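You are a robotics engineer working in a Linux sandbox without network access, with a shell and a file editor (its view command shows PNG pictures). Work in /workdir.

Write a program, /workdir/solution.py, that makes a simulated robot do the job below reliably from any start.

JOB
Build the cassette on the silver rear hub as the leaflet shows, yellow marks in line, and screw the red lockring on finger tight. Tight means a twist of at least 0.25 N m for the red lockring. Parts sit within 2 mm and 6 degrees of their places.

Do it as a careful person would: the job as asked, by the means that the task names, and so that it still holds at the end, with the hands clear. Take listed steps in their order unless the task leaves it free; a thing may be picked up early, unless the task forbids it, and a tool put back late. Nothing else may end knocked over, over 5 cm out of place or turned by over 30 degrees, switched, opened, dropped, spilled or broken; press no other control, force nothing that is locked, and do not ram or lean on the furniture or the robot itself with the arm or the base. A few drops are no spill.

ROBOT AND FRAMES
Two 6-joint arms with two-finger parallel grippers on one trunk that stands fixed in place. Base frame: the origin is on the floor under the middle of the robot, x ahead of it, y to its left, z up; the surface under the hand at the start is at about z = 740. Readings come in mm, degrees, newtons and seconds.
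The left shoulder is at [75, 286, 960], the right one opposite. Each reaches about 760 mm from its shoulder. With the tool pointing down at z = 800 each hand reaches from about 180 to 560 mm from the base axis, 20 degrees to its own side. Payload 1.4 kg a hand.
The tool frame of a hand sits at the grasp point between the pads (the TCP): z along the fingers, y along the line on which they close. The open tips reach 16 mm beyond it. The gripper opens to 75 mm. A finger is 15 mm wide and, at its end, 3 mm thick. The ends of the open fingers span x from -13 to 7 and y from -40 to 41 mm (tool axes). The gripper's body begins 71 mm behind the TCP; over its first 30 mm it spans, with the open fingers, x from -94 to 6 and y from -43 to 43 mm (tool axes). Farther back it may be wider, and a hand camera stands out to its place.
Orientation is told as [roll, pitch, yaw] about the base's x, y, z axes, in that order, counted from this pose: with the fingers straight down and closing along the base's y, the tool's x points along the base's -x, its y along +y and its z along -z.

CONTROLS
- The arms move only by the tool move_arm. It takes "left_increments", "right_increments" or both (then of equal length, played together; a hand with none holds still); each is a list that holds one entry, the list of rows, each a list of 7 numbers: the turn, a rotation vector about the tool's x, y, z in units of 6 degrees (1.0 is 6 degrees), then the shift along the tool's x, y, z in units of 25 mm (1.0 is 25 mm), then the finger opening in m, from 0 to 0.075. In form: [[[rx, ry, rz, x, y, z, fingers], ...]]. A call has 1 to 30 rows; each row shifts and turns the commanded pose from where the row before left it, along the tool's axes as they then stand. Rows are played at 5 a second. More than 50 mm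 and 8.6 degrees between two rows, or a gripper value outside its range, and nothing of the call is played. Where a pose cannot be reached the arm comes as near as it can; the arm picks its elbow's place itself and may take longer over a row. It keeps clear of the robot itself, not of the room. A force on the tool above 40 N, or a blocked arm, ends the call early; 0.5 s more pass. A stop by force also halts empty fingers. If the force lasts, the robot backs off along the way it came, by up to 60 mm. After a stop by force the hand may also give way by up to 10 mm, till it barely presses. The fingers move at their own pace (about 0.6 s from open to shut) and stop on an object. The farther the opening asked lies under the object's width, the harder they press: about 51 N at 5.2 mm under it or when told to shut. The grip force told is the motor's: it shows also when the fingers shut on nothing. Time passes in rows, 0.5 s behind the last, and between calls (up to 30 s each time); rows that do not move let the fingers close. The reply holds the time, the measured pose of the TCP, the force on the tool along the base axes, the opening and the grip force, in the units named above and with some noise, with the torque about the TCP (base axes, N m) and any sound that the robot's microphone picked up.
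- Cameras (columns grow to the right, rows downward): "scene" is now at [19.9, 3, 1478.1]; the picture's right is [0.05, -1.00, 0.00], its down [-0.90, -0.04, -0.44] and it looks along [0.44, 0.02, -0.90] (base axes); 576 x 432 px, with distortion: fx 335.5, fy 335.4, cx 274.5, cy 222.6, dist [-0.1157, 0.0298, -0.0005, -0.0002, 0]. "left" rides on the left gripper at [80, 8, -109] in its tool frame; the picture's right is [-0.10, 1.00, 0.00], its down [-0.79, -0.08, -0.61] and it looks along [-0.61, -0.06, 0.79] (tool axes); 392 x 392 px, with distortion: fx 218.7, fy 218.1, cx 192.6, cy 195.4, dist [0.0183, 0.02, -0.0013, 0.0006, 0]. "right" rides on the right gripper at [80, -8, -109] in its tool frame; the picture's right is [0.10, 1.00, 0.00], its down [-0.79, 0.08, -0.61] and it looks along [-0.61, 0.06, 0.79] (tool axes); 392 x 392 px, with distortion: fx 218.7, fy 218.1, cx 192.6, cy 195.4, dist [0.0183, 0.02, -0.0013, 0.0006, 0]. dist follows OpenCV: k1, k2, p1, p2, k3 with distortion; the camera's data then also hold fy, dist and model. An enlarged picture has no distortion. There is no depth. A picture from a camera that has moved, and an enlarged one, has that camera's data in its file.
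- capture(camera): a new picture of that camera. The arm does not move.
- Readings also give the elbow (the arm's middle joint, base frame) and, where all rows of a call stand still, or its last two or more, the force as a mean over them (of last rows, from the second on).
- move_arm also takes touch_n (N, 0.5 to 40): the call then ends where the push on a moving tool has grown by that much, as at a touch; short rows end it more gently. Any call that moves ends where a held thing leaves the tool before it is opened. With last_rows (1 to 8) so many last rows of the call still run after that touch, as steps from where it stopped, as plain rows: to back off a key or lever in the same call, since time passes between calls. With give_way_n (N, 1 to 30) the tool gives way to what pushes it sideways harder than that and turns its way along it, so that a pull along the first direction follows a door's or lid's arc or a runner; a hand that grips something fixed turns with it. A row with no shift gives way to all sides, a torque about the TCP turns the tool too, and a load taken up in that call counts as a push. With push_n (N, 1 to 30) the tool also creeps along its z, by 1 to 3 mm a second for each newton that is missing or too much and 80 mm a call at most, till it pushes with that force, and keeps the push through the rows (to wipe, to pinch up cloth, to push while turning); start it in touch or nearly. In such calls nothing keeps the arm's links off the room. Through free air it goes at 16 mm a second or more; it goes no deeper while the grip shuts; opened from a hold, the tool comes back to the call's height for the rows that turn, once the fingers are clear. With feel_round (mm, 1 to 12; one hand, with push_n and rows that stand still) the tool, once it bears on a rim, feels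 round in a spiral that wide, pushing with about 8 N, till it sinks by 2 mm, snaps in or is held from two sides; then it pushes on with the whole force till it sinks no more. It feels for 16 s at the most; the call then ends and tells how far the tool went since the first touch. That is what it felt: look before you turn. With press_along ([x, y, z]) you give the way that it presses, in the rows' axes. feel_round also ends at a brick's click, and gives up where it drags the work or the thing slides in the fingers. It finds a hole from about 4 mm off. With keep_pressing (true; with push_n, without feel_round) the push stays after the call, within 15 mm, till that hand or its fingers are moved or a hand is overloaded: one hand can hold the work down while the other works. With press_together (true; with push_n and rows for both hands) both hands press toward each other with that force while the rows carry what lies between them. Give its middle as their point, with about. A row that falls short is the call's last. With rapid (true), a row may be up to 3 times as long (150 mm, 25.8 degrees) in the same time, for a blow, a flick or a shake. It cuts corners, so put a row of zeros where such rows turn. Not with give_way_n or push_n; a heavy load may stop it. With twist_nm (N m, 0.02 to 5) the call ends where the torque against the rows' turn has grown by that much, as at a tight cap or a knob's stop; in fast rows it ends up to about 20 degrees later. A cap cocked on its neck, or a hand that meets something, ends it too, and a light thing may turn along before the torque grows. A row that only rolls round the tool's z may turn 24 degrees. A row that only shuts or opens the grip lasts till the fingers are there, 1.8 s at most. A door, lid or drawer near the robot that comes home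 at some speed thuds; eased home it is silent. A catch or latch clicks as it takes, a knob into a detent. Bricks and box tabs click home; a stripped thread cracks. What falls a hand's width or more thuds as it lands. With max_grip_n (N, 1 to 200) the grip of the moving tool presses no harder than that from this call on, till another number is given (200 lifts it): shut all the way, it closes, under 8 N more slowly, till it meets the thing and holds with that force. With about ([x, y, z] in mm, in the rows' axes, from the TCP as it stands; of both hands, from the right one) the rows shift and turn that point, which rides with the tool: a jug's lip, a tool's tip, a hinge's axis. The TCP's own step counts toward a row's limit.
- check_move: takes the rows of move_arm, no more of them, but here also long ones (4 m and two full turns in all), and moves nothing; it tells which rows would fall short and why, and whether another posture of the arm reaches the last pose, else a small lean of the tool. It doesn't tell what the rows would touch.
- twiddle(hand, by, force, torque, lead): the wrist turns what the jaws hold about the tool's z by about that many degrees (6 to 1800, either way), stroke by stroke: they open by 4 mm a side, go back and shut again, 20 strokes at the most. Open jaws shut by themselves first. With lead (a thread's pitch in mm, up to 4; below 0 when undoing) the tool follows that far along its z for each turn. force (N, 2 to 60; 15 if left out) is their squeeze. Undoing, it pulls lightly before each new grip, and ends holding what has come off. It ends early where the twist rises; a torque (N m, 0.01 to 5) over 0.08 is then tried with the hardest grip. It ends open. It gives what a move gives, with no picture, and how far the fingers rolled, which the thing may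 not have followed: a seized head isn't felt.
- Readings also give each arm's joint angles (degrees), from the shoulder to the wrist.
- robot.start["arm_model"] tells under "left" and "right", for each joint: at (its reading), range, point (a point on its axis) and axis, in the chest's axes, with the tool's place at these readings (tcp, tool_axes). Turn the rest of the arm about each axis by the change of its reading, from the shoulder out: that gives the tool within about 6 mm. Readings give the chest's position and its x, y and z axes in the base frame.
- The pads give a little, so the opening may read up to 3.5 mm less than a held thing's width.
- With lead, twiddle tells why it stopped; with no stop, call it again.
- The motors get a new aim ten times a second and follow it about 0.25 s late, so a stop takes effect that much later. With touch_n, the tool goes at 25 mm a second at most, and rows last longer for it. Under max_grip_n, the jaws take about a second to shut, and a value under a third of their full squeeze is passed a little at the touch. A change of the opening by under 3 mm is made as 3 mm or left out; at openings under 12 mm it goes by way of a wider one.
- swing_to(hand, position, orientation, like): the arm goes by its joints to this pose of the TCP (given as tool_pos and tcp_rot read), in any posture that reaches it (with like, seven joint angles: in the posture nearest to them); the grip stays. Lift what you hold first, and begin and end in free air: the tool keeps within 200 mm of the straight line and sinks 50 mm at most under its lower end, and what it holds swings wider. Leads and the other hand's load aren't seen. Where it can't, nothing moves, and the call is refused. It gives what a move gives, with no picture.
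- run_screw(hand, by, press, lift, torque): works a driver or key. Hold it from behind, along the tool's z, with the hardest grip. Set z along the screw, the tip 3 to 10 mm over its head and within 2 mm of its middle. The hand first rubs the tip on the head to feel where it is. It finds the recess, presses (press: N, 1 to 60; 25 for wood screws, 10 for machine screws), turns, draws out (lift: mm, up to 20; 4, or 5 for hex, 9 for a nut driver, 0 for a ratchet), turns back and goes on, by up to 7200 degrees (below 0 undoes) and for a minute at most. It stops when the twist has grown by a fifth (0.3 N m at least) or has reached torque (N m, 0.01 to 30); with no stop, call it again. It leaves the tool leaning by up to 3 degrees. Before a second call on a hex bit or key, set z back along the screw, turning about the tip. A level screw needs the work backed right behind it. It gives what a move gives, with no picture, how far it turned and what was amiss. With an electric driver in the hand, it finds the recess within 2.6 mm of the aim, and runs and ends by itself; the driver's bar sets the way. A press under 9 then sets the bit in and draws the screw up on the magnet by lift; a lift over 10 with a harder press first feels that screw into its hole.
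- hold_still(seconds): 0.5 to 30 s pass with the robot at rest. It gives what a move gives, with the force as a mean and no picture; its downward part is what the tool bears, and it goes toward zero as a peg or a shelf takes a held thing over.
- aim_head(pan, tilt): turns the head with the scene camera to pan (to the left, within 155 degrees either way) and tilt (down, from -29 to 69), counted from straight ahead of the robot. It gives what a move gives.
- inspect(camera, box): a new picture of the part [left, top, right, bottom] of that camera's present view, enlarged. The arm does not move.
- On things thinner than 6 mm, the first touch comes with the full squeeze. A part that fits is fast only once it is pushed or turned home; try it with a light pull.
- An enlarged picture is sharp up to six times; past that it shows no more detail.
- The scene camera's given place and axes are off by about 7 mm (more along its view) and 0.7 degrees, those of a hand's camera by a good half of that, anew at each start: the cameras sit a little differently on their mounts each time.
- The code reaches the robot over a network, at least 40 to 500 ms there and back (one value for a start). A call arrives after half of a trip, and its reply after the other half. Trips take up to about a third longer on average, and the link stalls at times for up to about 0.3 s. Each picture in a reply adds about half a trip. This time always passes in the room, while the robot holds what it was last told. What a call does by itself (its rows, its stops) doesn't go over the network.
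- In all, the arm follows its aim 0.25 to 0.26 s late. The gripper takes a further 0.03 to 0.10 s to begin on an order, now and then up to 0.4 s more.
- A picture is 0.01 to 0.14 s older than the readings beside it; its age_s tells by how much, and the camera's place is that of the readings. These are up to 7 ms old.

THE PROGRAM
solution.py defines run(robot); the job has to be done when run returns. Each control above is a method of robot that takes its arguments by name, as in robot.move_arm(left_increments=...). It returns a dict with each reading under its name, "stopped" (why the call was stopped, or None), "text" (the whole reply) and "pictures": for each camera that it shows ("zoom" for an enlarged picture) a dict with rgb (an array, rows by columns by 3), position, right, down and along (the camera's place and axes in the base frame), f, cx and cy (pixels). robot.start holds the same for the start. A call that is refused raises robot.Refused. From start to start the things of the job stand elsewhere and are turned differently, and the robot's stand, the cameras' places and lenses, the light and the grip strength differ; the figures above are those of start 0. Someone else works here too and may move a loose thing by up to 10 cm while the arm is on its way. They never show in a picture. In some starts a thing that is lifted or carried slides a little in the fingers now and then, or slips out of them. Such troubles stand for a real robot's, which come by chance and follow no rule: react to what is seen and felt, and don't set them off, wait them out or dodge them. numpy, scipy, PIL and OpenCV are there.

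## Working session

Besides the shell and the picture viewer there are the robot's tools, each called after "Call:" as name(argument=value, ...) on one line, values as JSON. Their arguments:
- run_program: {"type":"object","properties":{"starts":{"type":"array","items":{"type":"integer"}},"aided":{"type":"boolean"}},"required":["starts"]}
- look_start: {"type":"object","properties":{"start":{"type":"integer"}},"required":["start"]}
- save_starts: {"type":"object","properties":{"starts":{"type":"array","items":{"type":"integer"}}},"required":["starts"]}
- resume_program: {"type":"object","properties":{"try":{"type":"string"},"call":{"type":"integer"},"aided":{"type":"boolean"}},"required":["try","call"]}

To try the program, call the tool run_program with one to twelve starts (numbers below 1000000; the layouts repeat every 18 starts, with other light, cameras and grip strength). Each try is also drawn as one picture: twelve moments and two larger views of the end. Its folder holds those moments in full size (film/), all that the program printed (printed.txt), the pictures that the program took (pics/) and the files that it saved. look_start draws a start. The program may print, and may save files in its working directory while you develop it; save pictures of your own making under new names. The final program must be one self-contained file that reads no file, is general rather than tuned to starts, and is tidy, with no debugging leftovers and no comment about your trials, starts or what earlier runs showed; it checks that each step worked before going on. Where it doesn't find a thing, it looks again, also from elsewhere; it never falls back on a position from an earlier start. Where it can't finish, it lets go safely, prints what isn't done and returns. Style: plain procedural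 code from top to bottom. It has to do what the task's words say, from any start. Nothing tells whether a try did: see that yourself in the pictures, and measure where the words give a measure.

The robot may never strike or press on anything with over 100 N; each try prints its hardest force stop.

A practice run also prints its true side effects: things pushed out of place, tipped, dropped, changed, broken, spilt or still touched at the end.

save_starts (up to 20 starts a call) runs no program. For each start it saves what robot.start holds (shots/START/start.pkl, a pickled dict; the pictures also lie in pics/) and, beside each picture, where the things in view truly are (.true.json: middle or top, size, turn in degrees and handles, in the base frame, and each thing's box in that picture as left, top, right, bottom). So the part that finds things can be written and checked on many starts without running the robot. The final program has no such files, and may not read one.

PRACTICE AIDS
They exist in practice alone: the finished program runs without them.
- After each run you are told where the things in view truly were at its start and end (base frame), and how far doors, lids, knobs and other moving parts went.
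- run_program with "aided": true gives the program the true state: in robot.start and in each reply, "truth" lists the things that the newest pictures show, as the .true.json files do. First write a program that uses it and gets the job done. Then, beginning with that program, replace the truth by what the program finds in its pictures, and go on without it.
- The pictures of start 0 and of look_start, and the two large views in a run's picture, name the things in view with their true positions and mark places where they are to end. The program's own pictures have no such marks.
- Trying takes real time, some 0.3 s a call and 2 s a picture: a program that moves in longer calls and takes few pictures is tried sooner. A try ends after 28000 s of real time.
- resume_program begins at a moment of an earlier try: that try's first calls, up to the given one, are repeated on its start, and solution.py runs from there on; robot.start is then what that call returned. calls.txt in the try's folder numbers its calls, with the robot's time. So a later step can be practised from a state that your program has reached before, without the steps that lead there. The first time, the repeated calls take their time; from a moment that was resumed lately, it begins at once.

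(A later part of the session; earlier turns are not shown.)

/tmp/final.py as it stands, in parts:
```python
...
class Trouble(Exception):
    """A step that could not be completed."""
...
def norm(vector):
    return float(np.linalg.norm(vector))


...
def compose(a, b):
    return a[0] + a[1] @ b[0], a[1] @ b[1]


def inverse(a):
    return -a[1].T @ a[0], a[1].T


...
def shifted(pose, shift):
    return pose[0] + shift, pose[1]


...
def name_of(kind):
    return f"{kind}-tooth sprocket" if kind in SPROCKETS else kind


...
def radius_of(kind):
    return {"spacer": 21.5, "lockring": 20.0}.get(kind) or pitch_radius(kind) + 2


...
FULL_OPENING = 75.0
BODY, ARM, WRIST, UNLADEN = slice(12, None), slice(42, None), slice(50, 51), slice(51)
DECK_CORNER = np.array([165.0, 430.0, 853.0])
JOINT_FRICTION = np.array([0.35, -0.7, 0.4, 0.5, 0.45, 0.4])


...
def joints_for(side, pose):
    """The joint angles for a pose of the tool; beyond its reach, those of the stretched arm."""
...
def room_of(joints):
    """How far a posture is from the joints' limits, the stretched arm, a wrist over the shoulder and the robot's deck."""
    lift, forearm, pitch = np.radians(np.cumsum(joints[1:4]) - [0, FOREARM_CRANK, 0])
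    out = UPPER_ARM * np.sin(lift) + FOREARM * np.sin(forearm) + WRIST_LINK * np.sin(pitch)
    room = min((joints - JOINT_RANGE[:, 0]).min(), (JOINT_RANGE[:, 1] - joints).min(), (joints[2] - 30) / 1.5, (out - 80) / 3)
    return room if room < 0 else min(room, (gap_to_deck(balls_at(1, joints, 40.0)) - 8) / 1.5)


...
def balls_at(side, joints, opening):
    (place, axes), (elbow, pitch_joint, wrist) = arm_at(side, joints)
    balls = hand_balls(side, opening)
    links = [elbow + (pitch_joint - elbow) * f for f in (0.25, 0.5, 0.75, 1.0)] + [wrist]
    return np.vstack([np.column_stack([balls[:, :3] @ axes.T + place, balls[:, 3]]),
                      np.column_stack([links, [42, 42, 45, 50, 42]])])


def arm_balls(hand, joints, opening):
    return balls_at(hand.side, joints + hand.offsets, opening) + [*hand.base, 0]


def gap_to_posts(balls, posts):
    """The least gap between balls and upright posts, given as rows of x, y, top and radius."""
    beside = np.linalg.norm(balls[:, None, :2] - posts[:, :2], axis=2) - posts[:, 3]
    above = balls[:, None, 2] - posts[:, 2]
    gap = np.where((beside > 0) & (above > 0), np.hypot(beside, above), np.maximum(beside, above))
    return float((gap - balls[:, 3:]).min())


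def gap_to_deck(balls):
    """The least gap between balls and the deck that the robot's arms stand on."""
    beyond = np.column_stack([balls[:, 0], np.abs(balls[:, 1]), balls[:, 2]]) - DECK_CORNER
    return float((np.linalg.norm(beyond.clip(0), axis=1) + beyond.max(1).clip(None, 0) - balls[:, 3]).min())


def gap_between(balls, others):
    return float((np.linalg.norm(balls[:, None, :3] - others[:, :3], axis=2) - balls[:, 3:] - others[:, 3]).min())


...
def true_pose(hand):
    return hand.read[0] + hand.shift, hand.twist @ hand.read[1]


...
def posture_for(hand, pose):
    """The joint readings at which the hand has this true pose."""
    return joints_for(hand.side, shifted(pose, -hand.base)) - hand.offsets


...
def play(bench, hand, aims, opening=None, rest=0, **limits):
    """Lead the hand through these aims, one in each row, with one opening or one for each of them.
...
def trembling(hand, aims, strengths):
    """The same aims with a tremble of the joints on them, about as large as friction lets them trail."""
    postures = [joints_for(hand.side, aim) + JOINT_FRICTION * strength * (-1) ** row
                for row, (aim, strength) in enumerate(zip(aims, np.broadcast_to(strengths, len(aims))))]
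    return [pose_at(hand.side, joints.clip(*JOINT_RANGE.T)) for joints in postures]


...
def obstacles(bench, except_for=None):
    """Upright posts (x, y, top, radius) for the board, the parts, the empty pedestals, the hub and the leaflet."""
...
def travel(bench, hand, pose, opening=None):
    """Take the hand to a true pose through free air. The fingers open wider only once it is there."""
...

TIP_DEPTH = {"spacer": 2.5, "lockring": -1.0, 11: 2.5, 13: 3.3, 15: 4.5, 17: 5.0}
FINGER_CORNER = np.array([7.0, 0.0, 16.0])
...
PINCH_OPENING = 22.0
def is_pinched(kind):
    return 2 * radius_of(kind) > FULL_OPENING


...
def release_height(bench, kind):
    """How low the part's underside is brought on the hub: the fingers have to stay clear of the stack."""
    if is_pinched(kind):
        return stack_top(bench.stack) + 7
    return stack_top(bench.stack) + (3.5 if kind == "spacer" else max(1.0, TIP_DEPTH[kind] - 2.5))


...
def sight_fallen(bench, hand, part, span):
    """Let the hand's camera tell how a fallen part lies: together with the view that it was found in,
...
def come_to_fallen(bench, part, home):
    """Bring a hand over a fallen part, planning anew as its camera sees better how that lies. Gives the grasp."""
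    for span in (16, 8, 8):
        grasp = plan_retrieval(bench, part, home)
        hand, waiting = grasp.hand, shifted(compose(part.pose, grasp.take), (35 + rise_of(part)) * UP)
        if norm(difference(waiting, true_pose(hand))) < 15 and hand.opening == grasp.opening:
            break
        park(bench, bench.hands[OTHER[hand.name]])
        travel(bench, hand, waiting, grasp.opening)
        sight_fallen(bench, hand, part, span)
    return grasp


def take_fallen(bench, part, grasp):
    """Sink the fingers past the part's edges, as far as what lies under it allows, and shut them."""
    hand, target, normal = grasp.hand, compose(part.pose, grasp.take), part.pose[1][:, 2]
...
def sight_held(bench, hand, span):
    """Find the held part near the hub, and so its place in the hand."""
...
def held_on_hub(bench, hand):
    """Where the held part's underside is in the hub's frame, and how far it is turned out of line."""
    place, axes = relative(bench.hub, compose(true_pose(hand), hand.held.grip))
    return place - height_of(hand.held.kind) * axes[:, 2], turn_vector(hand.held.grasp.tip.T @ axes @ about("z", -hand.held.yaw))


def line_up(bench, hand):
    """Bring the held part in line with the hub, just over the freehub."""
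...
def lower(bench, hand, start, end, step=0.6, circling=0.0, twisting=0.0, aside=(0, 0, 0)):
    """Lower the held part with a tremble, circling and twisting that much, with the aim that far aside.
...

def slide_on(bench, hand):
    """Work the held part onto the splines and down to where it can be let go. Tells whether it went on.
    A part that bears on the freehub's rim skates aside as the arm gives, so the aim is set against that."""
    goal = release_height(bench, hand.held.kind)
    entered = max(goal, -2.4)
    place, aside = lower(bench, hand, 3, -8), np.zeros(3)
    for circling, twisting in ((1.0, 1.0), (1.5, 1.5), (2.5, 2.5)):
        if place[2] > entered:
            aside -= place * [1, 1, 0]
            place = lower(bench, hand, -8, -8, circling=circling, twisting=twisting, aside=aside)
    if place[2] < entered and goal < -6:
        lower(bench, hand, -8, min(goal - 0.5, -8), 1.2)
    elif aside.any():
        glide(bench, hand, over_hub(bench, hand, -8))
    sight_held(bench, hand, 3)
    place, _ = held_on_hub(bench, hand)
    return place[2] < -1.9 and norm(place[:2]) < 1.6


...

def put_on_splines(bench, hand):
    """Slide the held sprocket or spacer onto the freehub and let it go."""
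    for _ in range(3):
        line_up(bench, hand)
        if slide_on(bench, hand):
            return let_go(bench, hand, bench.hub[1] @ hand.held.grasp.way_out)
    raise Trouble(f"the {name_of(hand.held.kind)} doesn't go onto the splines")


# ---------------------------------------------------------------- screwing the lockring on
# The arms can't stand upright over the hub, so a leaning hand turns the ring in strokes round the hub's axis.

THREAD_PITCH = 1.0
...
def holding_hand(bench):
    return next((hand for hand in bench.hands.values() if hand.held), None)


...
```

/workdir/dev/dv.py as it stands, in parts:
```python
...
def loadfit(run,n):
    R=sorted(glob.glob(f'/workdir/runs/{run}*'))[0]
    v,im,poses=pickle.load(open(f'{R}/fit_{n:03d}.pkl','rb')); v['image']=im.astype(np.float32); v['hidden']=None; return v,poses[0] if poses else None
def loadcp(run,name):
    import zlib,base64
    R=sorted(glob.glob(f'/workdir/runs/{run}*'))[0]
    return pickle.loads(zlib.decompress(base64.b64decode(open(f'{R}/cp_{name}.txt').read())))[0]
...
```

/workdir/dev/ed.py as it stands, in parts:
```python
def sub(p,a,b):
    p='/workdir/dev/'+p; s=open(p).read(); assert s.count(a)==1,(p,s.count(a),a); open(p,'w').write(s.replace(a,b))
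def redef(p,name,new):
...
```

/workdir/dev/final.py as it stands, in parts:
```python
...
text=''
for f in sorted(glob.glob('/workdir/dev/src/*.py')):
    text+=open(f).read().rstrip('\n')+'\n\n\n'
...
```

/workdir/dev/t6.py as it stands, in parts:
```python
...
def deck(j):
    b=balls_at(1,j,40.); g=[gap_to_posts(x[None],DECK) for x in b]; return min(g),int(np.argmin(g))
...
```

View /workdir/pics/a.png

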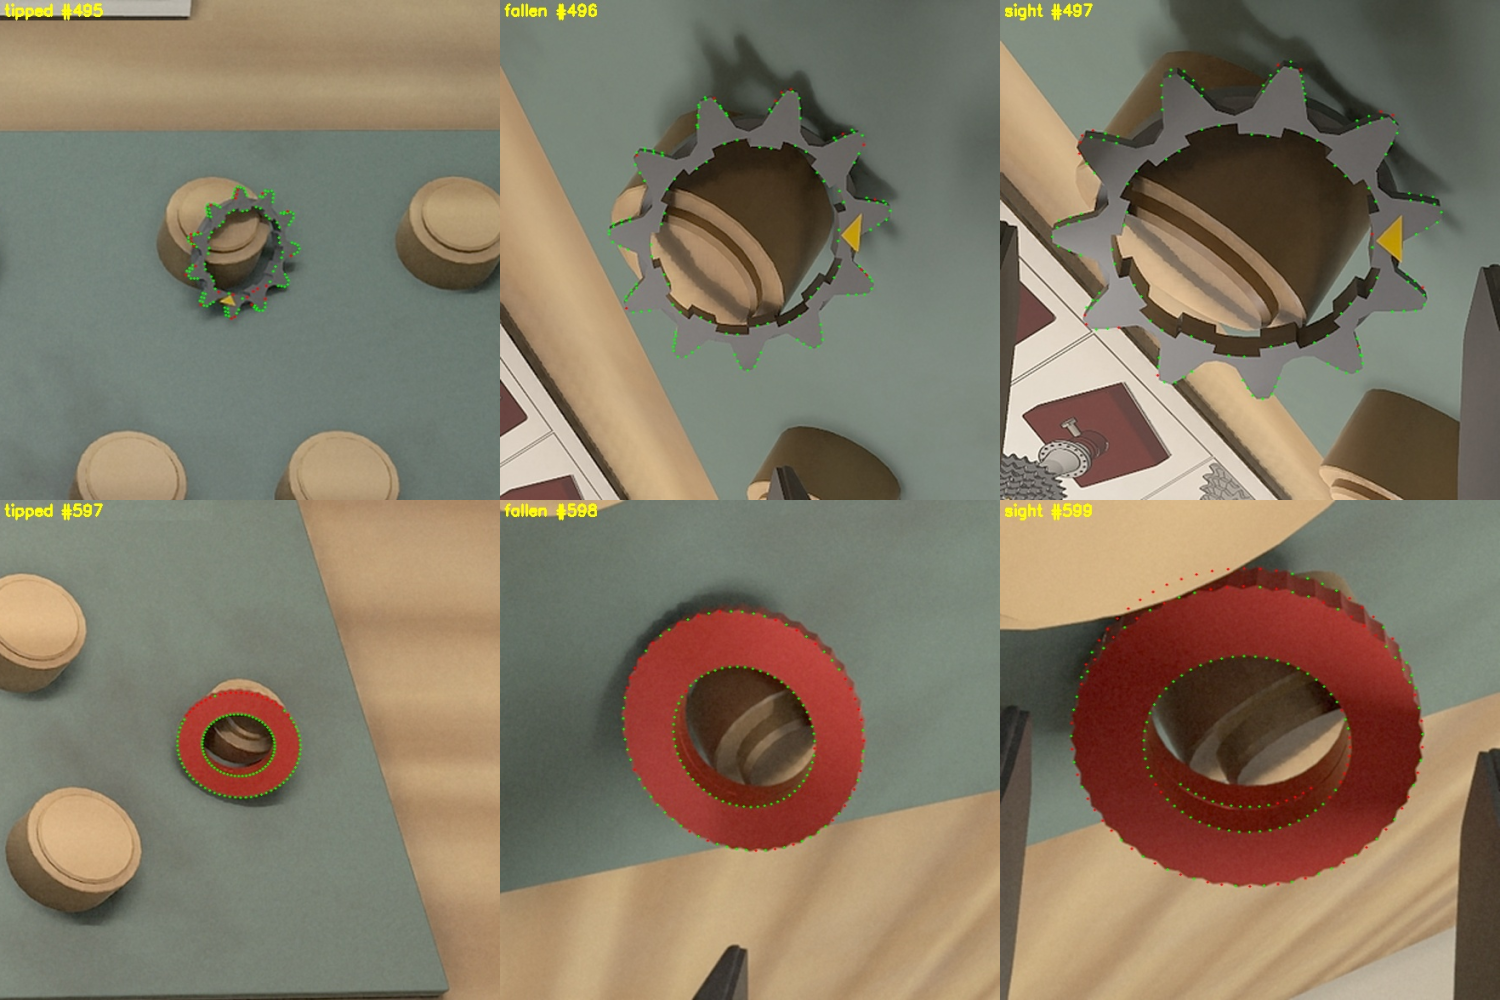

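```bash
cd /workdir; cat > /tmp/t.py <<'EOF'
exec(open('dev/dv.py').read())
for run,n,cp in (('056_start94',497,'13_2'),('056_start92',599,'14_2'),('056_start92',604,'14_2'),('056_start94',502,'13_2')):
    v,p=loadfit(run,n); b=loadcp(run,cp); h=b.hands['right']
    tool=compose(v['pose'],inverse(h.mount)); j=posture_for(h,tool)
    B=arm_balls(h,j,60.); posts=obstacles(b)
    g=np.array([gap_to_posts(B[i:i+1],posts) for i in range(len(B))]); o=np.argsort(g)[:5]
    print(run,'floor',b.floor,'cam',v['pose'][0],'tool',tool[0],tool[1][:,2],'x',tool[1][:,0],'j',j); print('  ',o,g[o],'deck',gap_to_deck(B),'cam gap',g[44],'wrist',g[49:], B[49:,:3])
EOF
python3 /tmp/t.py; grep -E "^(1053|1054) " runs/056_start94/calls.txt | cut -c1-700
```

```text
056_start94 floor 741.6555124036246 cam [ 378.7  -334.26  806.56] tool [ 451.11 -223.56  776.68] [ 0.63  0.38 -0.68] x [-0.1  -0.83 -0.55] j [ 11.28  23.42 145.33 -35.38  73.75 -55.41]
   [6 7 0 1 8] [ 0.46  1.29  4.49  6.05 13.55] deck 125.78477228071276 cam gap 32.75207169203603 wrist [151.02 104.45] [[ 299.62 -261.32  966.04]
 [ 351.25 -250.47  914.15]]
056_start92 floor 756.758782046326 cam [ 235.9  -281.06  816.44] tool [ 305.26 -394.62  787.61] [ 0.59 -0.41 -0.69] x [-0.01  0.86 -0.52] j [-19.38  13.18 172.18 -46.32 102.7   56.25]
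   [6 7 1 0 8] [ 0.47  4.61  4.97  5.75 15.14] deck 40.631004068252906 cam gap 31.150213424411227 wrist [170.39 111.94] [[ 157.84 -346.71  977.95]
 [ 207.34 -363.63  925.6 ]]
056_start92 floor 756.758782046326 cam [ 220.55 -297.94  790.3 ] tool [ 316.   -394.67  781.86] [ 0.52 -0.55 -0.66] x [-0.42  0.51 -0.75] j [ -5.53  15.7  163.72 -35.99 121.12  33.35]
   [6 7 8 0 9] [ 5.29  6.35  9.21 11.13 13.11] deck 24.896294503149818 cam gap 15.766311575441591 wrist [156.35  99.33] [[ 200.46 -321.85  980.59]
 [ 248.42 -326.06  924.39]]
056_start94 floor 741.6555124036246 cam [ 447.33 -324.88  863.53] tool [ 469.17 -214.99  787.15] [ 0.63  0.39 -0.67] x [ 0.53 -0.85  0.01] j [  13.39   26.73  147.56  -41.67   74.89 -103.65]
   [1 0 2 3 4] [-19.81 -17.74  -2.74   4.56  13.84] deck 107.84409237279695 cam gap 85.74048303491959 wrist [135.95  89.57] [[ 289.42 -255.03  950.13]
 [ 341.28 -242.12  898.94]]
1053 2218.5 s inspect
1054 2220.4 s move_arm
```

```bash
cd /workdir; L(){ sed 's/  */ /g;s/\[ /[/g;s/ \]/]/g' | cut -c1-130; }; grep -B34 "TROUBLE the 13-tooth sprocket doesn" runs/056_start93/log.txt | grep -Ev "settled|hub hand|held #" | L; echo; grep -B44 -m1 "TROUBLE the spacer doesn" runs/056_start98/log.txt | grep -Ev "settled|hub hand|held #" | L; echo;  grep -B44 -m1 "TROUBLE the spacer doesn" runs/056_start94/log.txt | grep -Ev "settled|hub hand|held #" | L; for s in 93 98 94; do grep -E "PART|TROUBLE|DROP " runs/056_start$s/log.txt | grep -B5 -A3 "go onto" | L; done
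```

```text
[928 1441s] on hub [2.3 0.6 14.3] [0.6 -0.3 0.]
[932 1446s] on hub [0.4 -0.4 4.] [-0.2 -0. 0.4]
[933 1452s] lower -8 [-1.7 -2. 0.1] [-0.8 0.7 -0.1] [-2. -1.7 1.2]
[934 1457s] lower -8 [-0.2 0.9 -3.5] [-0.4 0.6 -0.2] [-0.5 -0.3 1.3]
[938 1458s] on hub [-0.1 -0.1 -1.2] [-0.4 0.7 -0.2]
[942 1463s] on hub [-1. -1.8 4.4] [-0.3 0.1 -0.1]
[946 1467s] on hub [0.2 -0.6 2.9] [0.1 -0.2 -0.1]
[947 1473s] lower -8 [-1.8 -2.5 0.3] [-0.9 0.8 0.] [-1. 1.2 0.1]
[948 1478s] lower -8 [-2.3 -1.9 0.7] [-1. 1.3 -0.1] [0.7 0.4 1.8]
[949 1483s] lower -8 [0.2 0.6 -3.7] [-0.7 1.1 -0.1] [0.8 -0.4 1.1]
[953 1484s] on hub [-0. -0.2 -1.5] [-0.5 0.9 0.1]
[957 1489s] on hub [0.3 -0.8 1.3] [0.2 -0.3 -0.]
[958 1495s] lower -8 [-2.3 -2.9 0.4] [-0.9 0.8 0.1] [0.5 0.8 2.6]
[959 1500s] lower -8 [-0.8 -0.9 0.8] [-0.9 1. -0.1] [1.9 3.4 2.7]
[960 1505s] lower -8 [0.9 0.9 -2.9] [-0.7 0.6 -0.1] [1. -0.2 -0.3]
[964 1506s] on hub [-1.4 -1.6 0.6] [-0.6 0.6 -0.1]
[964 1506s] TROUBLE the 13-tooth sprocket doesn't go onto the splines

[784 1271s] on hub [0.1 -0.2 20.8] [-0.1 0.3 0.2]
[788 1276s] on hub [0.5 -0.5 3.7] [-0.1 -0. 0.1]
[789 1282s] lower -8 [-1.5 0.1 -1.5] [-0.3 0.4 0.] [0.3 0.3 4.2]
[790 1287s] lower -8 [-0.1 0.2 -1.8] [-0.1 0.7 -0.2] [-3.9 -2.6 -0.7]
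[791 1292s] lower -8 [-0.7 -0.3 -1.8] [-0.2 0.6 -0.5] [-0.3 -1.5 1.4]
[792 1297s] lower -8 [-0.4 -0.2 -2.] [-0.1 0.9 -0.3] [-1.1 -0.7 1.1]
[796 1298s] on hub [0.1 -0.9 -0.7] [0.1 0.5 -0.4]
[800 1303s] on hub [-0.3 1. 0.7] [0.1 -0.2 -0.]
[804 1308s] on hub [-0.3 1.4 2.9] [0. 0.2 -0.1]
[808 1312s] on hub [0.4 -0.4 3.8] [-0.2 0.3 -0.2]
[809 1318s] lower -8 [-0.9 -0.1 -1.8] [-0.2 0.5 -0.1] [-1.7 -0.1 1.4]
[810 1323s] lower -8 [-1.1 0.3 -2.1] [-0.2 0.6 -0.2] [-2.8 -1. 1.3]
[811 1328s] lower -8 [-0.2 -0.9 -1.7] [0.1 0.6 -0.4] [-1.2 -1.1 1.1]
[812 1333s] lower -8 [-0.5 -0.6 -2.1] [-0. 0.9 -0.2] [-2.5 -1.7 2.6]
[816 1334s] on hub [-0.7 -0. -0.9] [0.3 0.4 -0.3]
[820 1339s] on hub [-0.2 -0.2 2.1] [-0.3 -0.1 0.]
[821 1345s] lower -8 [-0.3 -0.4 -1.6] [-0.2 0.4 0.] [-0.9 -1.2 1.9]
[822 1350s] lower -8 [-0.7 -0.2 -1.8] [-0.2 0.7 -0.] [-0.3 -1.5 0.5]
[823 1355s] lower -8 [-0.7 -0.5 -1.7] [-0.2 0.5 0.] [-0.5 -0.4 2.1]
[824 1360s] lower -8 [-1.1 0.5 -1.6] [-0.3 0.6 -0.1] [-2.1 -0.1 1.3]
[828 1361s] on hub [-0.5 -0.3 -0.6] [-0.1 0.7 -0.3]
[828 1361s] TROUBLE the spacer doesn't go onto the splines

[835 1752s] on hub [-0.4 -1.8 0.5] [-1. 0.6 -0.2]
[839 1759s] on hub [1.2 0.4 1.8] [-0. 0.2 0.]
[843 1765s] on hub [0.1 0.5 2.1] [0.1 -0.1 -0.]
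[844 1773s] lower -8 [-3.2 -1.7 -0.4] [-0.8 0.8 -0.] [-0.9 -1. 0.2]
[845 1779s] lower -8 [-0.1 -1.5 -0.1] [-1.1 1. -0.3] [0.2 0.5 2.4]
[846 1784s] lower -8 [-0.3 0.1 -0.3] [-1.1 1.1 -0.1] [-0.4 0.3 2.4]
[847 1790s] lower -8 [-0.3 -0.1 -0.3] [-1.1 1. 0.] [-0.4 -0.4 1.3]
[851 1791s] on hub [-0.9 -0.6 0.3] [-1.1 0.5 -0.1]
[855 1798s] on hub [-0.1 1.8 3.1] [0.1 0.1 -0.1]
[859 1804s] on hub [0.2 1.2 3.2] [-0.1 -0. 0.1]
[863 1811s] on hub [0.8 0.6 3.8] [0.1 -0.1 0.1]
[867 1817s] on hub [0.2 1.3 2.6] [-0.2 0.1 -0.1]
[871 1824s] on hub [0.7 0.4 2.7] [0.1 -0.1 0.]
[872 1832s] lower -8 [-2.3 -3.5 -0.4] [-1. 0.8 -0.1] [-0.6 -1.4 0.5]
[873 1837s] lower -8 [-0.7 -1.2 -0.3] [-1.2 1.1 -0.] [0.1 -0.2 1.6]
[874 1843s] lower -8 [0.6 0.5 -0.6] [-1. 0.9 -0.1] [0.5 0.9 1.9]
[875 1848s] lower -8 [0.1 -0.2 -0.6] [-1.1 1. 0.1] [-0.3 -0.3 1.1]
[879 1850s] on hub [0.5 -1.4 0.4] [-1. 0.8 0.2]
[879 1850s] TROUBLE the spacer doesn't go onto the splines
[762 1179s] DROP 15 1 0.00
[762 1179s] TROUBLE forced drop
[836 1276s] PART 15 left [18.3 47.7 0.6 6.3] 0.00 0 75.00
[871 1343s] PART spacer right [14.1 53.8 0.3 5.5] 0.00 0 55.00
[905 1400s] PART 13 right [14. 54.5 0.4 5.1] 0.00 0 55.00
[964 1506s] TROUBLE the 13-tooth sprocket doesn't go onto the splines
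[1009 1574s] PART 11 right [13.7 41.1 0.4 4.3] 0.00 0 55.00
[1080 1686s] PART lockring right [20.3 52.7 0.2 3.5] 0.00 0 50.00
[607 966s] PART spacer right [14.8 45.6 0.2 5.5] 0.00 0 50.00
[642 1032s] PART 17 right [14.9 19.7 0.4 6.8] 0.00 0 50.00
[684 1097s] PART spacer right [14.7 47.7 0.2 5.5] 0.00 0 50.00
[724 1159s] PART 15 left [21.9 50.9 0.4 6.3] 0.00 0 60.00
[762 1229s] PART spacer right [14. 47.1 0.2 5.5] 0.00 0 50.00
[828 1361s] TROUBLE the spacer doesn't go onto the splines
[900 1498s] TROUBLE the spacer doesn't go onto the splines
[946 1564s] PART spacer right [13.5 35.4 0.2 5.5] 0.00 0 50.00
[982 1630s] PART 13 right [21.8 33.2 0.2 5.1] 0.00 0 45.00
[998 1660s] DROP 13 3 0.00
[672 1409s] PART 15 left [15.9 37. 0.6 6.3] 0.00 0 80.00
[707 1487s] PART spacer right [16. 55.8 0.2 5.5] 0.00 0 65.00
[724 1532s] DROP spacer 3 0.00
[724 1532s] TROUBLE forced drop
[797 1650s] PART spacer right [18.5 55.8 0.1 5.5] 0.00 0 65.00
[879 1850s] TROUBLE the spacer doesn't go onto the splines
[925 1932s] PART spacer right [16.2 55.8 0.2 5.5] 0.00 0 65.00
[969 2036s] PART 13 right [20.6 48.4 0.5 5.1] 0.00 0 65.00
[1006 2112s] PART 11 right [20. 47.3 0.5 4.3] 0.00 0 65.00
```

```bash
cd /workdir; cat > /tmp/t.py <<'EOF'
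import glob,re,collections,numpy as np
C=collections.defaultdict(list)
for R in sorted(glob.glob('runs/04[25]_*')+glob.glob('runs/05[16]_*')):
    n=None;idx=None
    for l in open(R+'/log.txt'):
        w=l.split()
        if len(w)<3: continue
        if w[2]=='CHECKPOINT':
            k=int(w[3].split('_')[0])
            if k!=idx:
                if n: C[idx].append(n)
                idx=k;n=0
        if w[2]=='lower' and w[3].startswith('-8') and (w[3] in('-8',)): n+=1
for k in sorted(C): a=np.array(C[k]); print(k,len(a),'1:',(a==1).sum(),'2:',(a==2).sum(),'3-4:',((a>2)&(a<5)).sum(),'more',sorted(a[a>4].tolist()))
EOF
python3 /tmp/t.py
```

```text
0 44 1: 37 2: 6 3-4: 1 more []
1 42 1: 38 2: 3 3-4: 1 more []
2 40 1: 35 2: 5 3-4: 0 more []
3 40 1: 37 2: 2 3-4: 1 more []
4 40 1: 29 2: 10 3-4: 1 more []
5 40 1: 36 2: 4 3-4: 0 more []
6 40 1: 23 2: 15 3-4: 2 more []
7 38 1: 35 2: 3 3-4: 0 more []
8 35 1: 20 2: 9 3-4: 5 more [5]
9 34 1: 29 2: 4 3-4: 1 more []
10 34 1: 22 2: 5 3-4: 7 more []
11 34 1: 28 2: 2 3-4: 1 more [9, 13, 25]
12 32 1: 19 2: 7 3-4: 5 more [9]
13 32 1: 23 2: 3 3-4: 4 more [7, 11]
```

```bash
cd /workdir; cat > /tmp/t.py <<'EOF'
exec(open('dev/dv.py').read())
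for run,cp in (('056_start98','11_1'),('056_start98','11_2'),('056_start94','11_2'),('056_start93','12_1')):
    b=loadcp(run,cp); h=holding_hand(b); t=inverse(h.held.grip)
    print(run,cp,h.held.kind,[t[0]+t[1]@(FINGER_CORNER+[0,s*21.5,0]) for s in (1,-1)],'planned',h.held.grasp.hold[0]+h.held.grasp.hold[1]@FINGER_CORNER,joints_for(h.side,h.read),h.width)
EOF
python3 /tmp/t.py; grep -B8 -m1 "TROUBLE the spacer doesn" runs/056_start98/log.txt | cut -c1-120; grep -B8 -m1 "TROUBLE the spacer doesn" runs/056_start94/log.txt | grep "#" | cut -c1-120; for r in runs/04[25]_* runs/05[16]_*; do n=$(awk '/CHECKPOINT 11_0/,/CHECKPOINT 12_0/' $r/log.txt | grep -c "lower -8"); [ $n -gt 4 ] && echo $r $n; done
```

```text
056_start98 11_1 spacer [array([ 10.28, -18.81,  -8.52]), array([-11.3 ,  18.37,  -9.65])] planned [ 0.61  0.35 -5.5 ] [35.7  48.86 63.38 29.25 93.47  7.51] 41.6
056_start98 11_2 spacer [array([ 10.98, -18.58,  -7.99]), array([-10.59,  18.6 ,  -9.38])] planned [ 0.61  0.35 -5.5 ] [35.48 48.89 62.59 30.17 92.96  7.83] 41.6
056_start94 11_2 spacer [array([ 21.51,  -1.25, -10.34]), array([-18.62,  13.15,  -4.69])] planned [ 1.15  3.15 -5.5 ] [ 43.13  37.5   75.94  39.35  83.36 -28.52] 40.6
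056_start93 12_1 13 [array([ 14.61, -15.66,  -5.56]), array([-12.97,  17.3 ,  -4.52])] planned [ 1.17  0.98 -5.1 ] [45.7  47.15 60.66 32.13 95.31  1.65] 54.3
[820 1339s] on hub [-0.2 -0.2  2.1] [-0.3 -0.1  0. ]
[821 1345s] lower -8 [-0.3 -0.4 -1.6] [-0.2  0.4  0. ] [-0.9 -1.2  1.9]
[822 1350s] lower -8 [-0.7 -0.2 -1.8] [-0.2  0.7 -0. ] [-0.3 -1.5  0.5]
[823 1355s] lower -8 [-0.7 -0.5 -1.7] [-0.2  0.5  0. ] [-0.5 -0.4  2.1]
[824 1360s] lower -8 [-1.1  0.5 -1.6] [-0.3  0.6 -0.1] [-2.1 -0.1  1.3]
[826 1361s] hub hand #397 0.66 [ 0.5  0.1 -0.5  0.1  0.2  0.2]
[828 1361s] held #400 0.62 [ 0.2  0.1 -0.1 -0.1  0.1 -0. ]
[828 1361s] on hub [-0.5 -0.3 -0.6] [-0.1  0.7 -0.3]
[828 1361s] TROUBLE the spacer doesn't go onto the splines
[877 1850s] hub hand #409 0.70 [-0.  -0.3 -0.6  0.   0.   0. ]
[879 1850s] held #412 0.75 [ 0.1  0.1 -0.1  0.2 -0.1  0. ]
runs/056_start92 9
runs/056_start94 13
runs/056_start98 25
```

```bash
cd /workdir; L(){ sed 's/  */ /g;s/\[ /[/g;s/ \]/]/g' | cut -c1-130; }; awk '/CHECKPOINT 11_0/,/CHECKPOINT 11_1/' runs/056_start98/log.txt | grep -Ev "settled|tier" | head -32 | L; echo; awk '/CHECKPOINT 11_0/,/CHECKPOINT 12_0/' runs/056_start92/log.txt | grep -Ev "settled|tier|hub hand|hub scene" | L | head -50
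```

```text
[762 1229s] CHECKPOINT 11_0 762
[762 1229s] PART spacer right [14. 47.1 0.2 5.5] 0.00 0 50.00
[764 1236s] hub scene #354 0.79 [-0. -0. 0.2 0. 0. 0.]
[765 1236s] hub hand #355 0.74 [1.4 1.8 -2.1 -0.1 -0. -0.2]
[766 1236s] hub hand #356 0.71 [0. -0.3 -0.1 0. -0. 0.1]
[768 1242s] sight #357 0.88 [-0.1 -1.6 -0.6 -0.3 -0. -0.]
[770 1246s] sight #358 0.76 [-0.2 0.5 -0.1 0.2 -0. -0.]
[772 1251s] sight #359 0.61 [0.1 0.9 -0.3 0.2 -0.2 0.]
[772 1251s] close_in [0.6 0.9 -0.4 0.1 -0.1 -0.]
[774 1255s] sight #360 0.56 [0.5 -0.5 -0.1 0.1 -0.1 0.]
[774 1255s] close_in [0.4 -1.5 -0. 0.1 -0.1 -0.1]
[775 1257s] gripped 41.60
[776 1259s] picked 41.60 [1.6 0.4 -1.]
[778 1264s] hub hand #361 0.66 [-0.5 -0. 2.1 0.1 0.4 0.]
[780 1264s] held #364 0.68 [-0.2 0.1 3.2 -1.5 0. -0.]
[780 1264s] on hub [-1.3 1.7 39.5] [1.1 0.8 -0.]
[780 1264s] room 18.42 -0.09
[782 1271s] hub hand #365 0.61 [0.1 -0.2 0.1 -0.1 -0.1 -0.2]
[784 1271s] held #368 0.71 [-0.2 -0.3 0.2 -0.2 -0.1 -0.]
[784 1271s] on hub [0.1 -0.2 20.8] [-0.1 0.3 0.2]
[786 1276s] hub hand #369 0.62 [0.4 -0.6 -0.1 -0.1 0. -0.2]
[788 1276s] held #372 0.62 [-0.2 -0.1 0.1 -0.2 0.1 -0.]
[788 1276s] on hub [0.5 -0.5 3.7] [-0.1 -0. 0.1]
[789 1282s] lower -8 [-1.5 0.1 -1.5] [-0.3 0.4 0.] [0.3 0.3 4.2]
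[790 1287s] lower -8 [-0.1 0.2 -1.8] [-0.1 0.7 -0.2] [-3.9 -2.6 -0.7]
[791 1292s] lower -8 [-0.7 -0.3 -1.8] [-0.2 0.6 -0.5] [-0.3 -1.5 1.4]
[792 1297s] lower -8 [-0.4 -0.2 -2.] [-0.1 0.9 -0.3] [-1.1 -0.7 1.1]
[794 1298s] hub hand #373 0.62 [0.9 -0.3 -0.5 -0. 0.2 0.1]
[796 1298s] held #376 0.65 [0.2 0.3 -0. -0.3 0.5 -0.]
[796 1298s] on hub [0.1 -0.9 -0.7] [0.1 0.5 -0.4]
[798 1303s] hub hand #377 0.60 [-0.7 0.3 0.6 -0.1 -0. 0.]
[800 1303s] held #380 0.64 [-0.2 -0.2 0.1 -0. -0. -0.]

[843 1305s] CHECKPOINT 11_0 843
[843 1305s] PART spacer right [16.4 57.9 0.3 5.5] 0.00 0 75.00
[849 1316s] sight #425 0.82 [-0.5 -0.8 0.2 -0.6 0.3 -0.]
[851 1320s] sight #426 0.83 [-0.1 -0.5 0.4 0.2 -0.1 0.]
[853 1324s] sight #427 0.86 [0. 0.9 -0.4 0.2 -0. 0.]
[853 1324s] close_in [-0. -0.2 0.8 -0. 0. -0.1]
[855 1328s] sight #428 0.84 [-0.2 -0.1 -0.2 0.1 -0.1 0.]
[855 1328s] close_in [-2.2 0.5 -0.3 0.2 0. 0.]
[857 1332s] sight #429 0.84 [0.1 -0.1 -0.2 0. -0. 0.]
[857 1332s] close_in [-0.1 -0.7 1.2 -0.1 -0.1 -0.1]
[859 1336s] sight #430 0.86 [0.1 -0.1 0.3 0.1 0. 0.]
[859 1336s] close_in [-1.3 -0.6 1.2 -0.1 0.1 0.]
[861 1340s] sight #431 0.84 [-0.3 -0.1 -0.4 -0.1 0. 0.]
[861 1340s] close_in [-0.9 0.4 -0.6 -0.1 0.1 0.2]
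[862 1341s] gripped 40.60
[863 1343s] picked 40.60 [1.2 1.3 -1.5]
[867 1348s] held #435 0.58 [-0.4 0.1 3.1 -1.2 -1.2 0.]
[867 1348s] on hub [-3. -0.3 41.2] [1.8 1.5 -1.2]
[867 1348s] room 23.10 0.22
[871 1354s] held #439 0.57 [0.1 -0.1 -0.2 -0.2 -0.1 -0.]
[871 1354s] on hub [-1.4 1. 17.7] [0.5 0.1 -0.2]
[875 1358s] held #443 0.65 [0.2 -0.2 -0. -0.5 -0.1 -0.]
[875 1358s] on hub [-1.7 0.9 3.] [0.4 0.3 0.3]
[879 1363s] held #447 0.59 [-0.1 0. 0.1 -0.1 0.1 -0.]
[879 1363s] on hub [0.1 -0.6 2.4] [-0. -0.2 0.1]
[880 1368s] lower -8 [1. 0.4 -1.8] [-0.4 0.3 -0.1] [-0.4 0.8 2.]
[881 1373s] lower -8 [1.1 -0.4 -1.6] [-0. 0. -0.5] [-2.8 -2.5 0.7]
[882 1378s] lower -8 [0.7 0.1 -1.7] [-0.2 -0.3 -0.7] [-1.7 -0.3 0.6]
[883 1383s] lower -8 [0.5 0.2 -1.6] [0.2 -0.5 -0.3] [-1. -1.1 2.3]
[887 1384s] held #451 0.58 [-0.2 -0.3 0.2 0.2 0.1 0.]
[887 1384s] on hub [-0.1 0.5 -1.9] [0.1 -0.2 -0.3]
[891 1388s] held #455 0.59 [0.3 0.1 -0.2 -0.1 -0.1 -0.]
[891 1388s] on hub [-2.8 0.9 3.2] [-0.4 0.2 -0.3]
[895 1393s] held #459 0.64 [-0.1 0. -0. -0. -0.1 -0.]
[895 1393s] on hub [-1.9 0.2 2.4] [-0.1 0.2 0.1]
[899 1397s] held #463 0.60 [-0.1 -0.1 0.1 -0.1 -0. -0.]
[899 1397s] on hub [-0.4 -1.2 4.1] [0.2 -0.1 -0.1]
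[903 1401s] held #467 0.59 [0.9 1.1 -1.2 0.7 -0.4 0.]
[903 1401s] on hub [-3.4 -1. 1.] [-0.7 0.6 -0.1]
[907 1405s] held #471 0.62 [-0.8 -1. 1.2 -0.6 0.3 -0.]
[907 1405s] on hub [-0.6 1.9 3.8] [0.5 -0.2 0.1]
[911 1410s] held #475 0.57 [-0.2 0.1 0.1 0.3 0.2 -0.]
[911 1410s] on hub [0.3 -0.6 -0.2] [-0.2 -0.4 0.1]
[912 1415s] lower -8 [1.1 -0.4 -2.3] [-0.3 0.5 0.1] [-1.7 -1.6 1.4]
[913 1420s] lower -8 [0.6 1. -2.1] [-0.1 0. -0.4] [-2.5 -0.9 1.5]
[914 1425s] lower -8 [0.7 0.4 -1.8] [0.1 -0.1 -0.2] [0. 0.3 1.8]
[915 1430s] lower -8 [0.5 0.6 -1.8] [0.3 -0.3 -0.4] [-2. -0.1 1.]
[919 1431s] held #479 0.53 [-0.1 -0.3 0.2 -0.1 0.2 -0.]
[919 1431s] on hub [-0.1 0.5 -1.9] [0.3 -0.2 -0.2]
[923 1435s] held #483 0.61 [1. 1.3 -1.3 0.3 -0.6 0.]
```

```bash
cd /workdir; cat > /tmp/t.py <<'EOF'
import glob,re,collections,numpy as np
np.set_printoptions(precision=1,suppress=True,linewidth=200)
def vecs(l): return [np.array(v.split(),float) for v in re.findall(r'\[([-\d. e+]+)\]',l[l.index(']')+1:])]
C=collections.defaultdict(list); PR=collections.defaultdict(list)
for R in sorted(glob.glob('runs/04[25]_*')+glob.glob('runs/05[16]_*')):
    kind=None
    for l in open(R+'/log.txt'):
        w=l.split()
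        if len(w)<3: continue
        if w[2]=='PART': kind=w[3]; pitch=float(w[-1]); first=True; res=None
        if w[2]=='close_in': res=vecs(l)[0]
        if w[2]=='TROUBLE': first=False
        if w[2]=='held' and kind and first:
            first=False; d=vecs(l)[0]; C[kind].append([d[2],res[2],pitch])
            if kind=='spacer': PR[R[5:]].append(d[2])
for k in ('spacer','17','15','13','11','lockring'):
    a=np.array(C[k]); print(k,len(a),'mean',a[:,0].mean().round(2),'sd',a[:,0].std().round(2),np.percentile(a[:,0],[0,5,25,50,75,95,100]),'total',np.percentile(a[:,0]-a[:,1],[0,5,50,95,100]))
for k,v in PR.items(): print(k,np.array(v),end='; ')
EOF
python3 /tmp/t.py
```

```text
spacer 230 mean 1.28 sd 0.74 [-0.4  0.2  0.9  1.2  1.6  2.6  6.3] total [-0.8  0.   1.3  2.6  6.2]
17 35 mean 0.21 sd 0.26 [-0.3 -0.2  0.1  0.2  0.3  0.7  0.8] total [-0.8 -0.6  0.3  0.8  1.5]
15 34 mean 0.42 sd 0.29 [-0.1 -0.   0.2  0.4  0.7  0.9  0.9] total [-0.1 -0.1  0.5  1.1  1.4]
13 32 mean 0.5 sd 0.34 [-0.2  0.1  0.2  0.5  0.8  0.9  1.4] total [-0.6 -0.5  0.7  1.2  1.5]
11 32 mean 0.15 sd 0.32 [-0.7 -0.2 -0.   0.2  0.3  0.6  1.2] total [-0.6 -0.5  0.2  1.   1.7]
lockring 31 mean 0.25 sd 0.35 [-0.3 -0.2  0.   0.2  0.5  0.9  1.1] total [-0.9 -0.8  0.3  1.   1.1]
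042_start60 [ 0.9  1.3 -0.3  0.6  1.   0.9]; 042_start61 [1.3 1.5 1.4 2.8 1.2 1. ]; 042_start62 [1.  1.2 1.  1.3 0.6 1.1]; 042_start63 [1.6 0.7 0.7 0.9 1.3 0.1]; 042_start69 [1.3 1.9 0.6 1.5 2.2 1.6]; 042_start72 [0.9 2.  1.6 2.9 1.  1. ]; 042_start73 [1.4 1.  2.6 1.3 1.4 1.9]; 042_start74 [1.1 1.1 1.5 0.8 1.3 1.7]; 042_start75 [0.9 1.4 0.4 0.8 1.2 1.3]; 042_start76 [1.5 2.8 1.8 0.7 1.7 1.8]; 042_start85 [1.2 1.4 0.9 1.  1.  1.1]; 045_start77 [1.3 1.3 0.9 1.1 1.5 1.9]; 045_start78 [1.2 1.4 1.  2.2 1.4 2. ]; 045_start79 [1.1 2.  1.3 1.6 1.5 2.7]; 045_start80 [ 0.7  1.1  1.3 -0.2  0.9  0.7]; 045_start81 [0.2]; 045_start82 [-0.3  1.3  0.9  0.2  0.7  0.9]; 045_start83 [2.  1.4 1.3 0.9 1.3 1.6]; 045_start84 [1.  2.2 0.8 0.7 1.2 1.8]; 045_start86 [1.7 1.7 1.  0.8 1.3 1.2]; 045_start87 [0.7 2.2 1.5 1.6 1.7 0.9]; 045_start88 [ 0.6 -0.4  1.1  2.   1.7  0.1]; 045_start89 [1.7 1.3 1.3 0.7 0.7 1.1]; 051_start102 [ 0.9 -0.4  0.3  2.6]; 051_start103 [1.1 0.7 1.2 3.3 1.  1.4]; 051_start106 [2.9 0.7 1.1 1.9 1.8 1.9]; 051_start90 [1.4 1.3 1.3 1.2 1.3 2.3]; 051_start92 [0.6 1.  1.  6.3]; 051_start93 [1.1 0.4 1.4]; 051_start96 [1.2 1.7 2.1 0.9]; 051_start98 [0.8]; 051_start99 [2.  1.6 1.1 1.1]; 056_start103 [1.5 0.2 1.  1.4 2.3 1.2]; 056_start90 [ 1.2  0.6  1.7  2.3  0.2 -0.2]; 056_start91 [1.5 1.1 1.3 0.6 2.  1.6]; 056_start92 [1.1 1.3 1.8 2.2 1.  3.1]; 056_start93 [ 0.9  3.   0.1  1.1  0.2 -0. ]; 056_start94 [1.1 0.2 0.3 1.9 1.5 2.4 0.5]; 056_start95 [1.2 2.5 1.  2.7 1.  0.9]; 056_start97 [1.8 0.6 1.5]; 056_start98 [0.2 1.4 0.6 0.9 1.4 3.2 0.6]; 056_start99 [0.4 1.5 1.4 1.3 1.4 1.9]; 
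```

```bash
cd /workdir; cat > /tmp/t.py <<'EOF'
import glob,re,collections,numpy as np
np.set_printoptions(precision=1,suppress=True,linewidth=200)
def vecs(l): return [np.array(v.split(),float) for v in re.findall(r'\[([-\d. e+]+)\]',l[l.index(']')+1:])]
C=collections.defaultdict(list)
for R in sorted(glob.glob('runs/04[25]_*')+glob.glob('runs/05[16]_*')):
    n=0;idx=0
    for l in open(R+'/log.txt'):
        w=l.split()
        if len(w)<3: continue
        if w[2]=='CHECKPOINT': idx=int(w[3].split('_')[0]); n=0
        if w[2]=='lower' and w[3]=='-8': n+=1; z=vecs(l)[0][2]
        if w[2]=='on' and n:
            if idx in(11,12,13): C[idx,n>1].append((z,vecs(l)[0][2]))
            n=0
for k in sorted(C): print(k,' '.join(f'{a:.1f}>{b:.1f}' for a,b in sorted(C[k])))
EOF
python3 /tmp/t.py
```

```text
(11, False) -5.7>-5.1 -5.4>-5.1 -5.1>-4.3 -5.0>-4.5 -4.6>-4.8 -4.6>-4.2 -4.6>-3.9 -4.6>-3.8 -4.6>-3.7 -4.2>-3.7 -4.2>-3.4 -4.1>-3.6 -4.1>-3.2 -4.0>-3.8 -4.0>-3.5 -3.9>-3.4 -3.8>-3.7 -3.8>-3.7 -3.7>-3.3 -3.6>-3.7 -3.6>-3.4 -3.6>-3.4 -3.5>-3.3 -3.2>-3.0 -3.2>-2.3 -3.0>-2.2 -2.8>-2.5 -2.8>-2.5 -2.7>-2.2 -2.6>-2.9 -2.5>-2.2
(11, True) -3.9>-3.0 -3.9>-2.0 -2.5>-1.9 -2.2>-0.8 -2.2>-0.5 -2.1>-0.9 -2.0>-0.7 -1.8>-1.9 -1.6>-1.9 -1.6>-0.6 -1.5>1.3 -0.6>0.4 -0.5>0.5 -0.3>0.3
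(12, False) -5.5>-4.6 -5.2>-4.6 -4.7>-4.4 -4.5>-3.9 -4.5>-3.9 -4.5>-3.5 -4.4>-4.4 -4.4>-4.1 -4.4>-3.9 -4.4>-3.8 -4.2>-3.9 -4.0>-4.2 -4.0>-4.1 -4.0>-3.2 -3.7>-3.8 -3.6>-3.5 -3.5>-3.2 -3.4>-3.0 -3.2>-3.2 -3.2>-2.8 -2.9>-2.3 -2.8>-2.1 -2.4>-2.0
(12, True) -4.7>-4.6 -4.5>-1.6 -4.3>-2.0 -4.2>-3.5 -4.1>-2.7 -3.7>-3.3 -3.7>-1.5 -3.6>-2.9 -3.6>-2.7 -3.5>-1.2 -2.9>0.6 -2.6>0.4 -2.5>-2.0 -2.5>-1.6 -2.4>-2.2
(13, False) -4.8>-3.6 -4.3>-3.6 -4.2>-3.9 -4.1>-3.7 -4.0>-3.5 -4.0>-3.4 -4.0>-3.2 -3.9>-3.6 -3.8>-3.4 -3.7>-3.7 -3.7>-3.2 -3.7>-3.1 -3.6>-3.1 -3.5>-3.5 -3.5>-3.3 -3.5>-3.0 -3.3>-3.1 -3.2>-3.7 -3.2>-3.1 -3.2>-2.7 -3.2>-2.3 -3.1>-3.2 -3.1>-2.9 -3.0>-2.7 -2.9>-3.1 -2.9>-2.1
(13, True) -3.8>-3.0 -3.7>-3.1 -3.7>-2.3 -3.6>-2.8 -3.5>-1.6 -3.5>-1.6 -3.5>-0.9 -3.4>-1.1 -3.4>-0.8 -3.2>1.0 -3.1>-1.0 -3.0>-2.6 -2.9>-2.8
```

```bash
cd /workdir; cp -r dev/src dev/src_v8; cat > /tmp/e.py <<'EOF'
import sys; sys.path.insert(0,'/workdir/dev')
from ed import *
sub('src/70_grasps.py','TIP_DEPTH = {"spacer": 2.5,','TIP_DEPTH = {"spacer": 1.6,')
redef('src/85_placing.py','slide_on','''
def slide_on(bench, hand):
    """Work the held part onto the splines and down to where it can be let go. A part that bears on the freehub's
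    rim skates aside as the arm gives, so the aim is set against that. Gives how far aside the aim still lies."""
    goal = release_height(bench, hand.held.kind)
    entered = max(goal, -2.4)
    place, aside = lower(bench, hand, 3, -8), np.zeros(3)
    for circling, twisting in ((1.0, 1.0), (1.5, 1.5), (2.5, 2.5)):
        if place[2] > entered:
            aside -= place * [1, 1, 0]
            place = lower(bench, hand, -8, -8, circling=circling, twisting=twisting, aside=aside)
    if place[2] < entered and goal < -6:
        lower(bench, hand, -8, min(goal - 0.5, -8), 1.2)
        return np.zeros(3)
    return aside
''')
redef('src/85_placing.py','let_go','''
def let_go(bench, hand, way_out, aside=0.0):
    """Open the fingers and draw them away from the part. Under a pinched one they have only the room that the stack leaves."""
    kind = hand.held.kind
    bench.loose, hand.held = SimpleNamespace(kind=kind, pose=compose(true_pose(hand), hand.held.grip)), None
    opening = min(FULL_OPENING, 2 * radius_of(kind) + 12)
    play(bench, hand, [], (8.0 if bench.stack else PINCH_OPENING) if is_pinched(kind) else opening, rest=3)
    aims = [shifted(hand.aim, share * way_out - aside) for share in np.linspace(0.15, 1, 10) ** 1.5]
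    play(bench, hand, trembling(hand, aims, np.linspace(1.3, 0, 10)), rest=1)
''')
redef('src/85_placing.py','put_on_splines','''
def put_on_splines(bench, hand):
    """Slide the held sprocket or spacer onto the freehub, and let it go once it is seen to be on."""
    for _ in range(3):
        line_up(bench, hand)
        aside = slide_on(bench, hand)
        sight_held(bench, hand, 3)
        place, _ = held_on_hub(bench, hand)
        if place[2] < -1.9 and norm(place[:2]) < 1.6:
            return let_go(bench, hand, bench.hub[1] @ hand.held.grasp.way_out, bench.hub[1] @ aside)
    raise Trouble(f"the {name_of(hand.held.kind)} doesn't go onto the splines")
''')
sub('src/40_arms.py','''DECK_CORNER = np.array([165.0, 430.0, 853.0])
''','''DECK_CORNER = np.array([165.0, 430.0, 853.0])
SHOULDER_BALL = np.array([[80.0, 300.0, 960.0, 52.0]])
''')
sub('src/40_arms.py','''    """How far a posture is from the joints' limits, the stretched arm, a wrist over the shoulder and the robot's deck."""''','''    """How far a posture is from the joints' limits, the stretched arm, a wrist over the shoulder and the robot's own body."""''')
sub('src/40_arms.py','''    return room if room < 0 else min(room, (gap_to_deck(balls_at(1, joints, 40.0)) - 8) / 1.5)
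''','''    if room < 0:
        return room
    balls = balls_at(1, joints, 40.0)
    return min(room, (gap_to_deck(balls) - 8) / 1.5, gap_between(balls[HAND], SHOULDER_BALL) / 1.5)
''')
sub('src/40_arms.py','BODY, ARM, WRIST, UNLADEN = slice(12, None), slice(42, None), slice(50, 51), slice(51)','HAND, BODY, ARM, WRIST, UNLADEN = slice(46), slice(12, None), slice(42, None), slice(50, 51), slice(51)')
sub('src/83_retrieving.py','''        travel(bench, hand, waiting, grasp.opening)
        sight_fallen(bench, hand, part, span)
''','''        try:
            travel(bench, hand, waiting, grasp.opening)
            sight_fallen(bench, hand, part, span)
        except Trouble:
            bench.missed.append(compose(part.pose, grasp.take))
            raise
''')
EOF
python3 /tmp/e.py; python3 dev/final.py /tmp/final.py; python3 dev/lint.py /tmp/final.py; time python3 dev/mc.py "range(0,11)";  L(){ sed 's/  */ /g;s/\[ /[/g;s/ \]/]/g' | cut -c1-150; }; grep -B14 -A4 "left the tool" runs/056_start90/log.txt | grep -Ev "settled|tier|mark" | L | head -20;  grep -B8 -A3 "TROUBLE the spacer is not" runs/056_start95/log.txt | L
```

```text
2251 lines
unused local finger_outline {'eye'}
unused local pick {None}
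unused local come_to_fallen {None}
unused local take_fallen {None}
unused local retrieve {None}
unused ['run']
0 (435, -5) start48 10 5/21:room6,tier2
1 (485, -5) start49 10 
2 (435, -55) start50 12 5/21:askew18,r-3 9/17:tier2
3 (485, 95) start51 9 
4 (435, 45) start52 12 5/21:tier2 7/19:tier2
5 (535, -55) start53 12 
6 (485, -55) start54 12 
7 (535, 45) start57 10 
8 (535, -5) start59 17 3/24:tier3 4/spacer:tier5
9 (485, -105) start60 13 6/spacer:tier2
10 (435, 95) start61 9 
[474 888s] sight #230 0.80 [3.7 -1.4 -2.8 -0.3 0.2 -0.2]
[476 894s] sight #231 0.88 [-0.4 1.4 0.6 0.1 -0. 0.2]
[478 899s] sight #232 0.91 [-0.2 -0. -0.4 0. 0. -0.]
[478 899s] close_in [-1.7 -0.7 -0.8 -0. 0.3 0.3]
[480 904s] sight #233 0.94 [0.1 0.1 0.1 -0. 0. 0.8]
[480 904s] close_in [-0.5 0.5 -0.2 0.1 0. 0.7]
[482 908s] sight #234 0.90 [-0.1 -1.2 -0.1 -0. 0. -9.3]
[482 908s] close_in [-0.2 -0.6 0.5 0. 0. 0.2]
[483 911s] gripped 70.40
[484 913s] STOPPED stopped in row 7 (right hand): the held thing left the tool; the commanded pose is now the measured one
[484 913s] TROUBLE the right arm was stopped in row 7 (right hand): the held thing left the tool; the commanded pose is now the measured one
[485 913s] TRUTH seventeen-tooth sprocket [459.0, -148.0, 770.0] -82.00 33
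[485 913s] CHECKPOINT 8_1 485
[645 1188s] pedestal #306 0.86 0.94 [1.8 1. -0.8 -0.7 -0.4 -0.]
[646 1188s] fallen #307 0.55 [6.3 -6.1 -14.5 -0.6 -0.5 -0.]
[646 1188s] RETRIEVE spacer right [15.7 46.9 2.9 2.9 0. 0. 0.] 6.00
[646 1188s] tier 0
[648 1193s] pedestal #308 0.83 1.00 [2.3 0.8 -0.7 -0.5 -0.5 -0.]
[649 1193s] fallen #309 0.48 [-0.1 -0.2 0. -0.3 0.7 0.]
[650 1200s] settled [-1.5 1.2 0.5 0.1 0.1 -0.1]
[651 1200s] sight #310 0.42 [-0.1 -0.4 -1.4 -0.7 0.3 0.]
[653 1204s] TROUBLE the spacer is not where it was
[654 1204s] TRUTH black spacer ring [316.0, -286.0, 750.0] -69.00 180
[654 1204s] TRUTH cassette job board [375.0, -5.0, 756.0] -90.00 0
[654 1204s] CHECKPOINT 9_2 654
real	2m7.671s
user	2m7.481s
sys	0m0.099s
```

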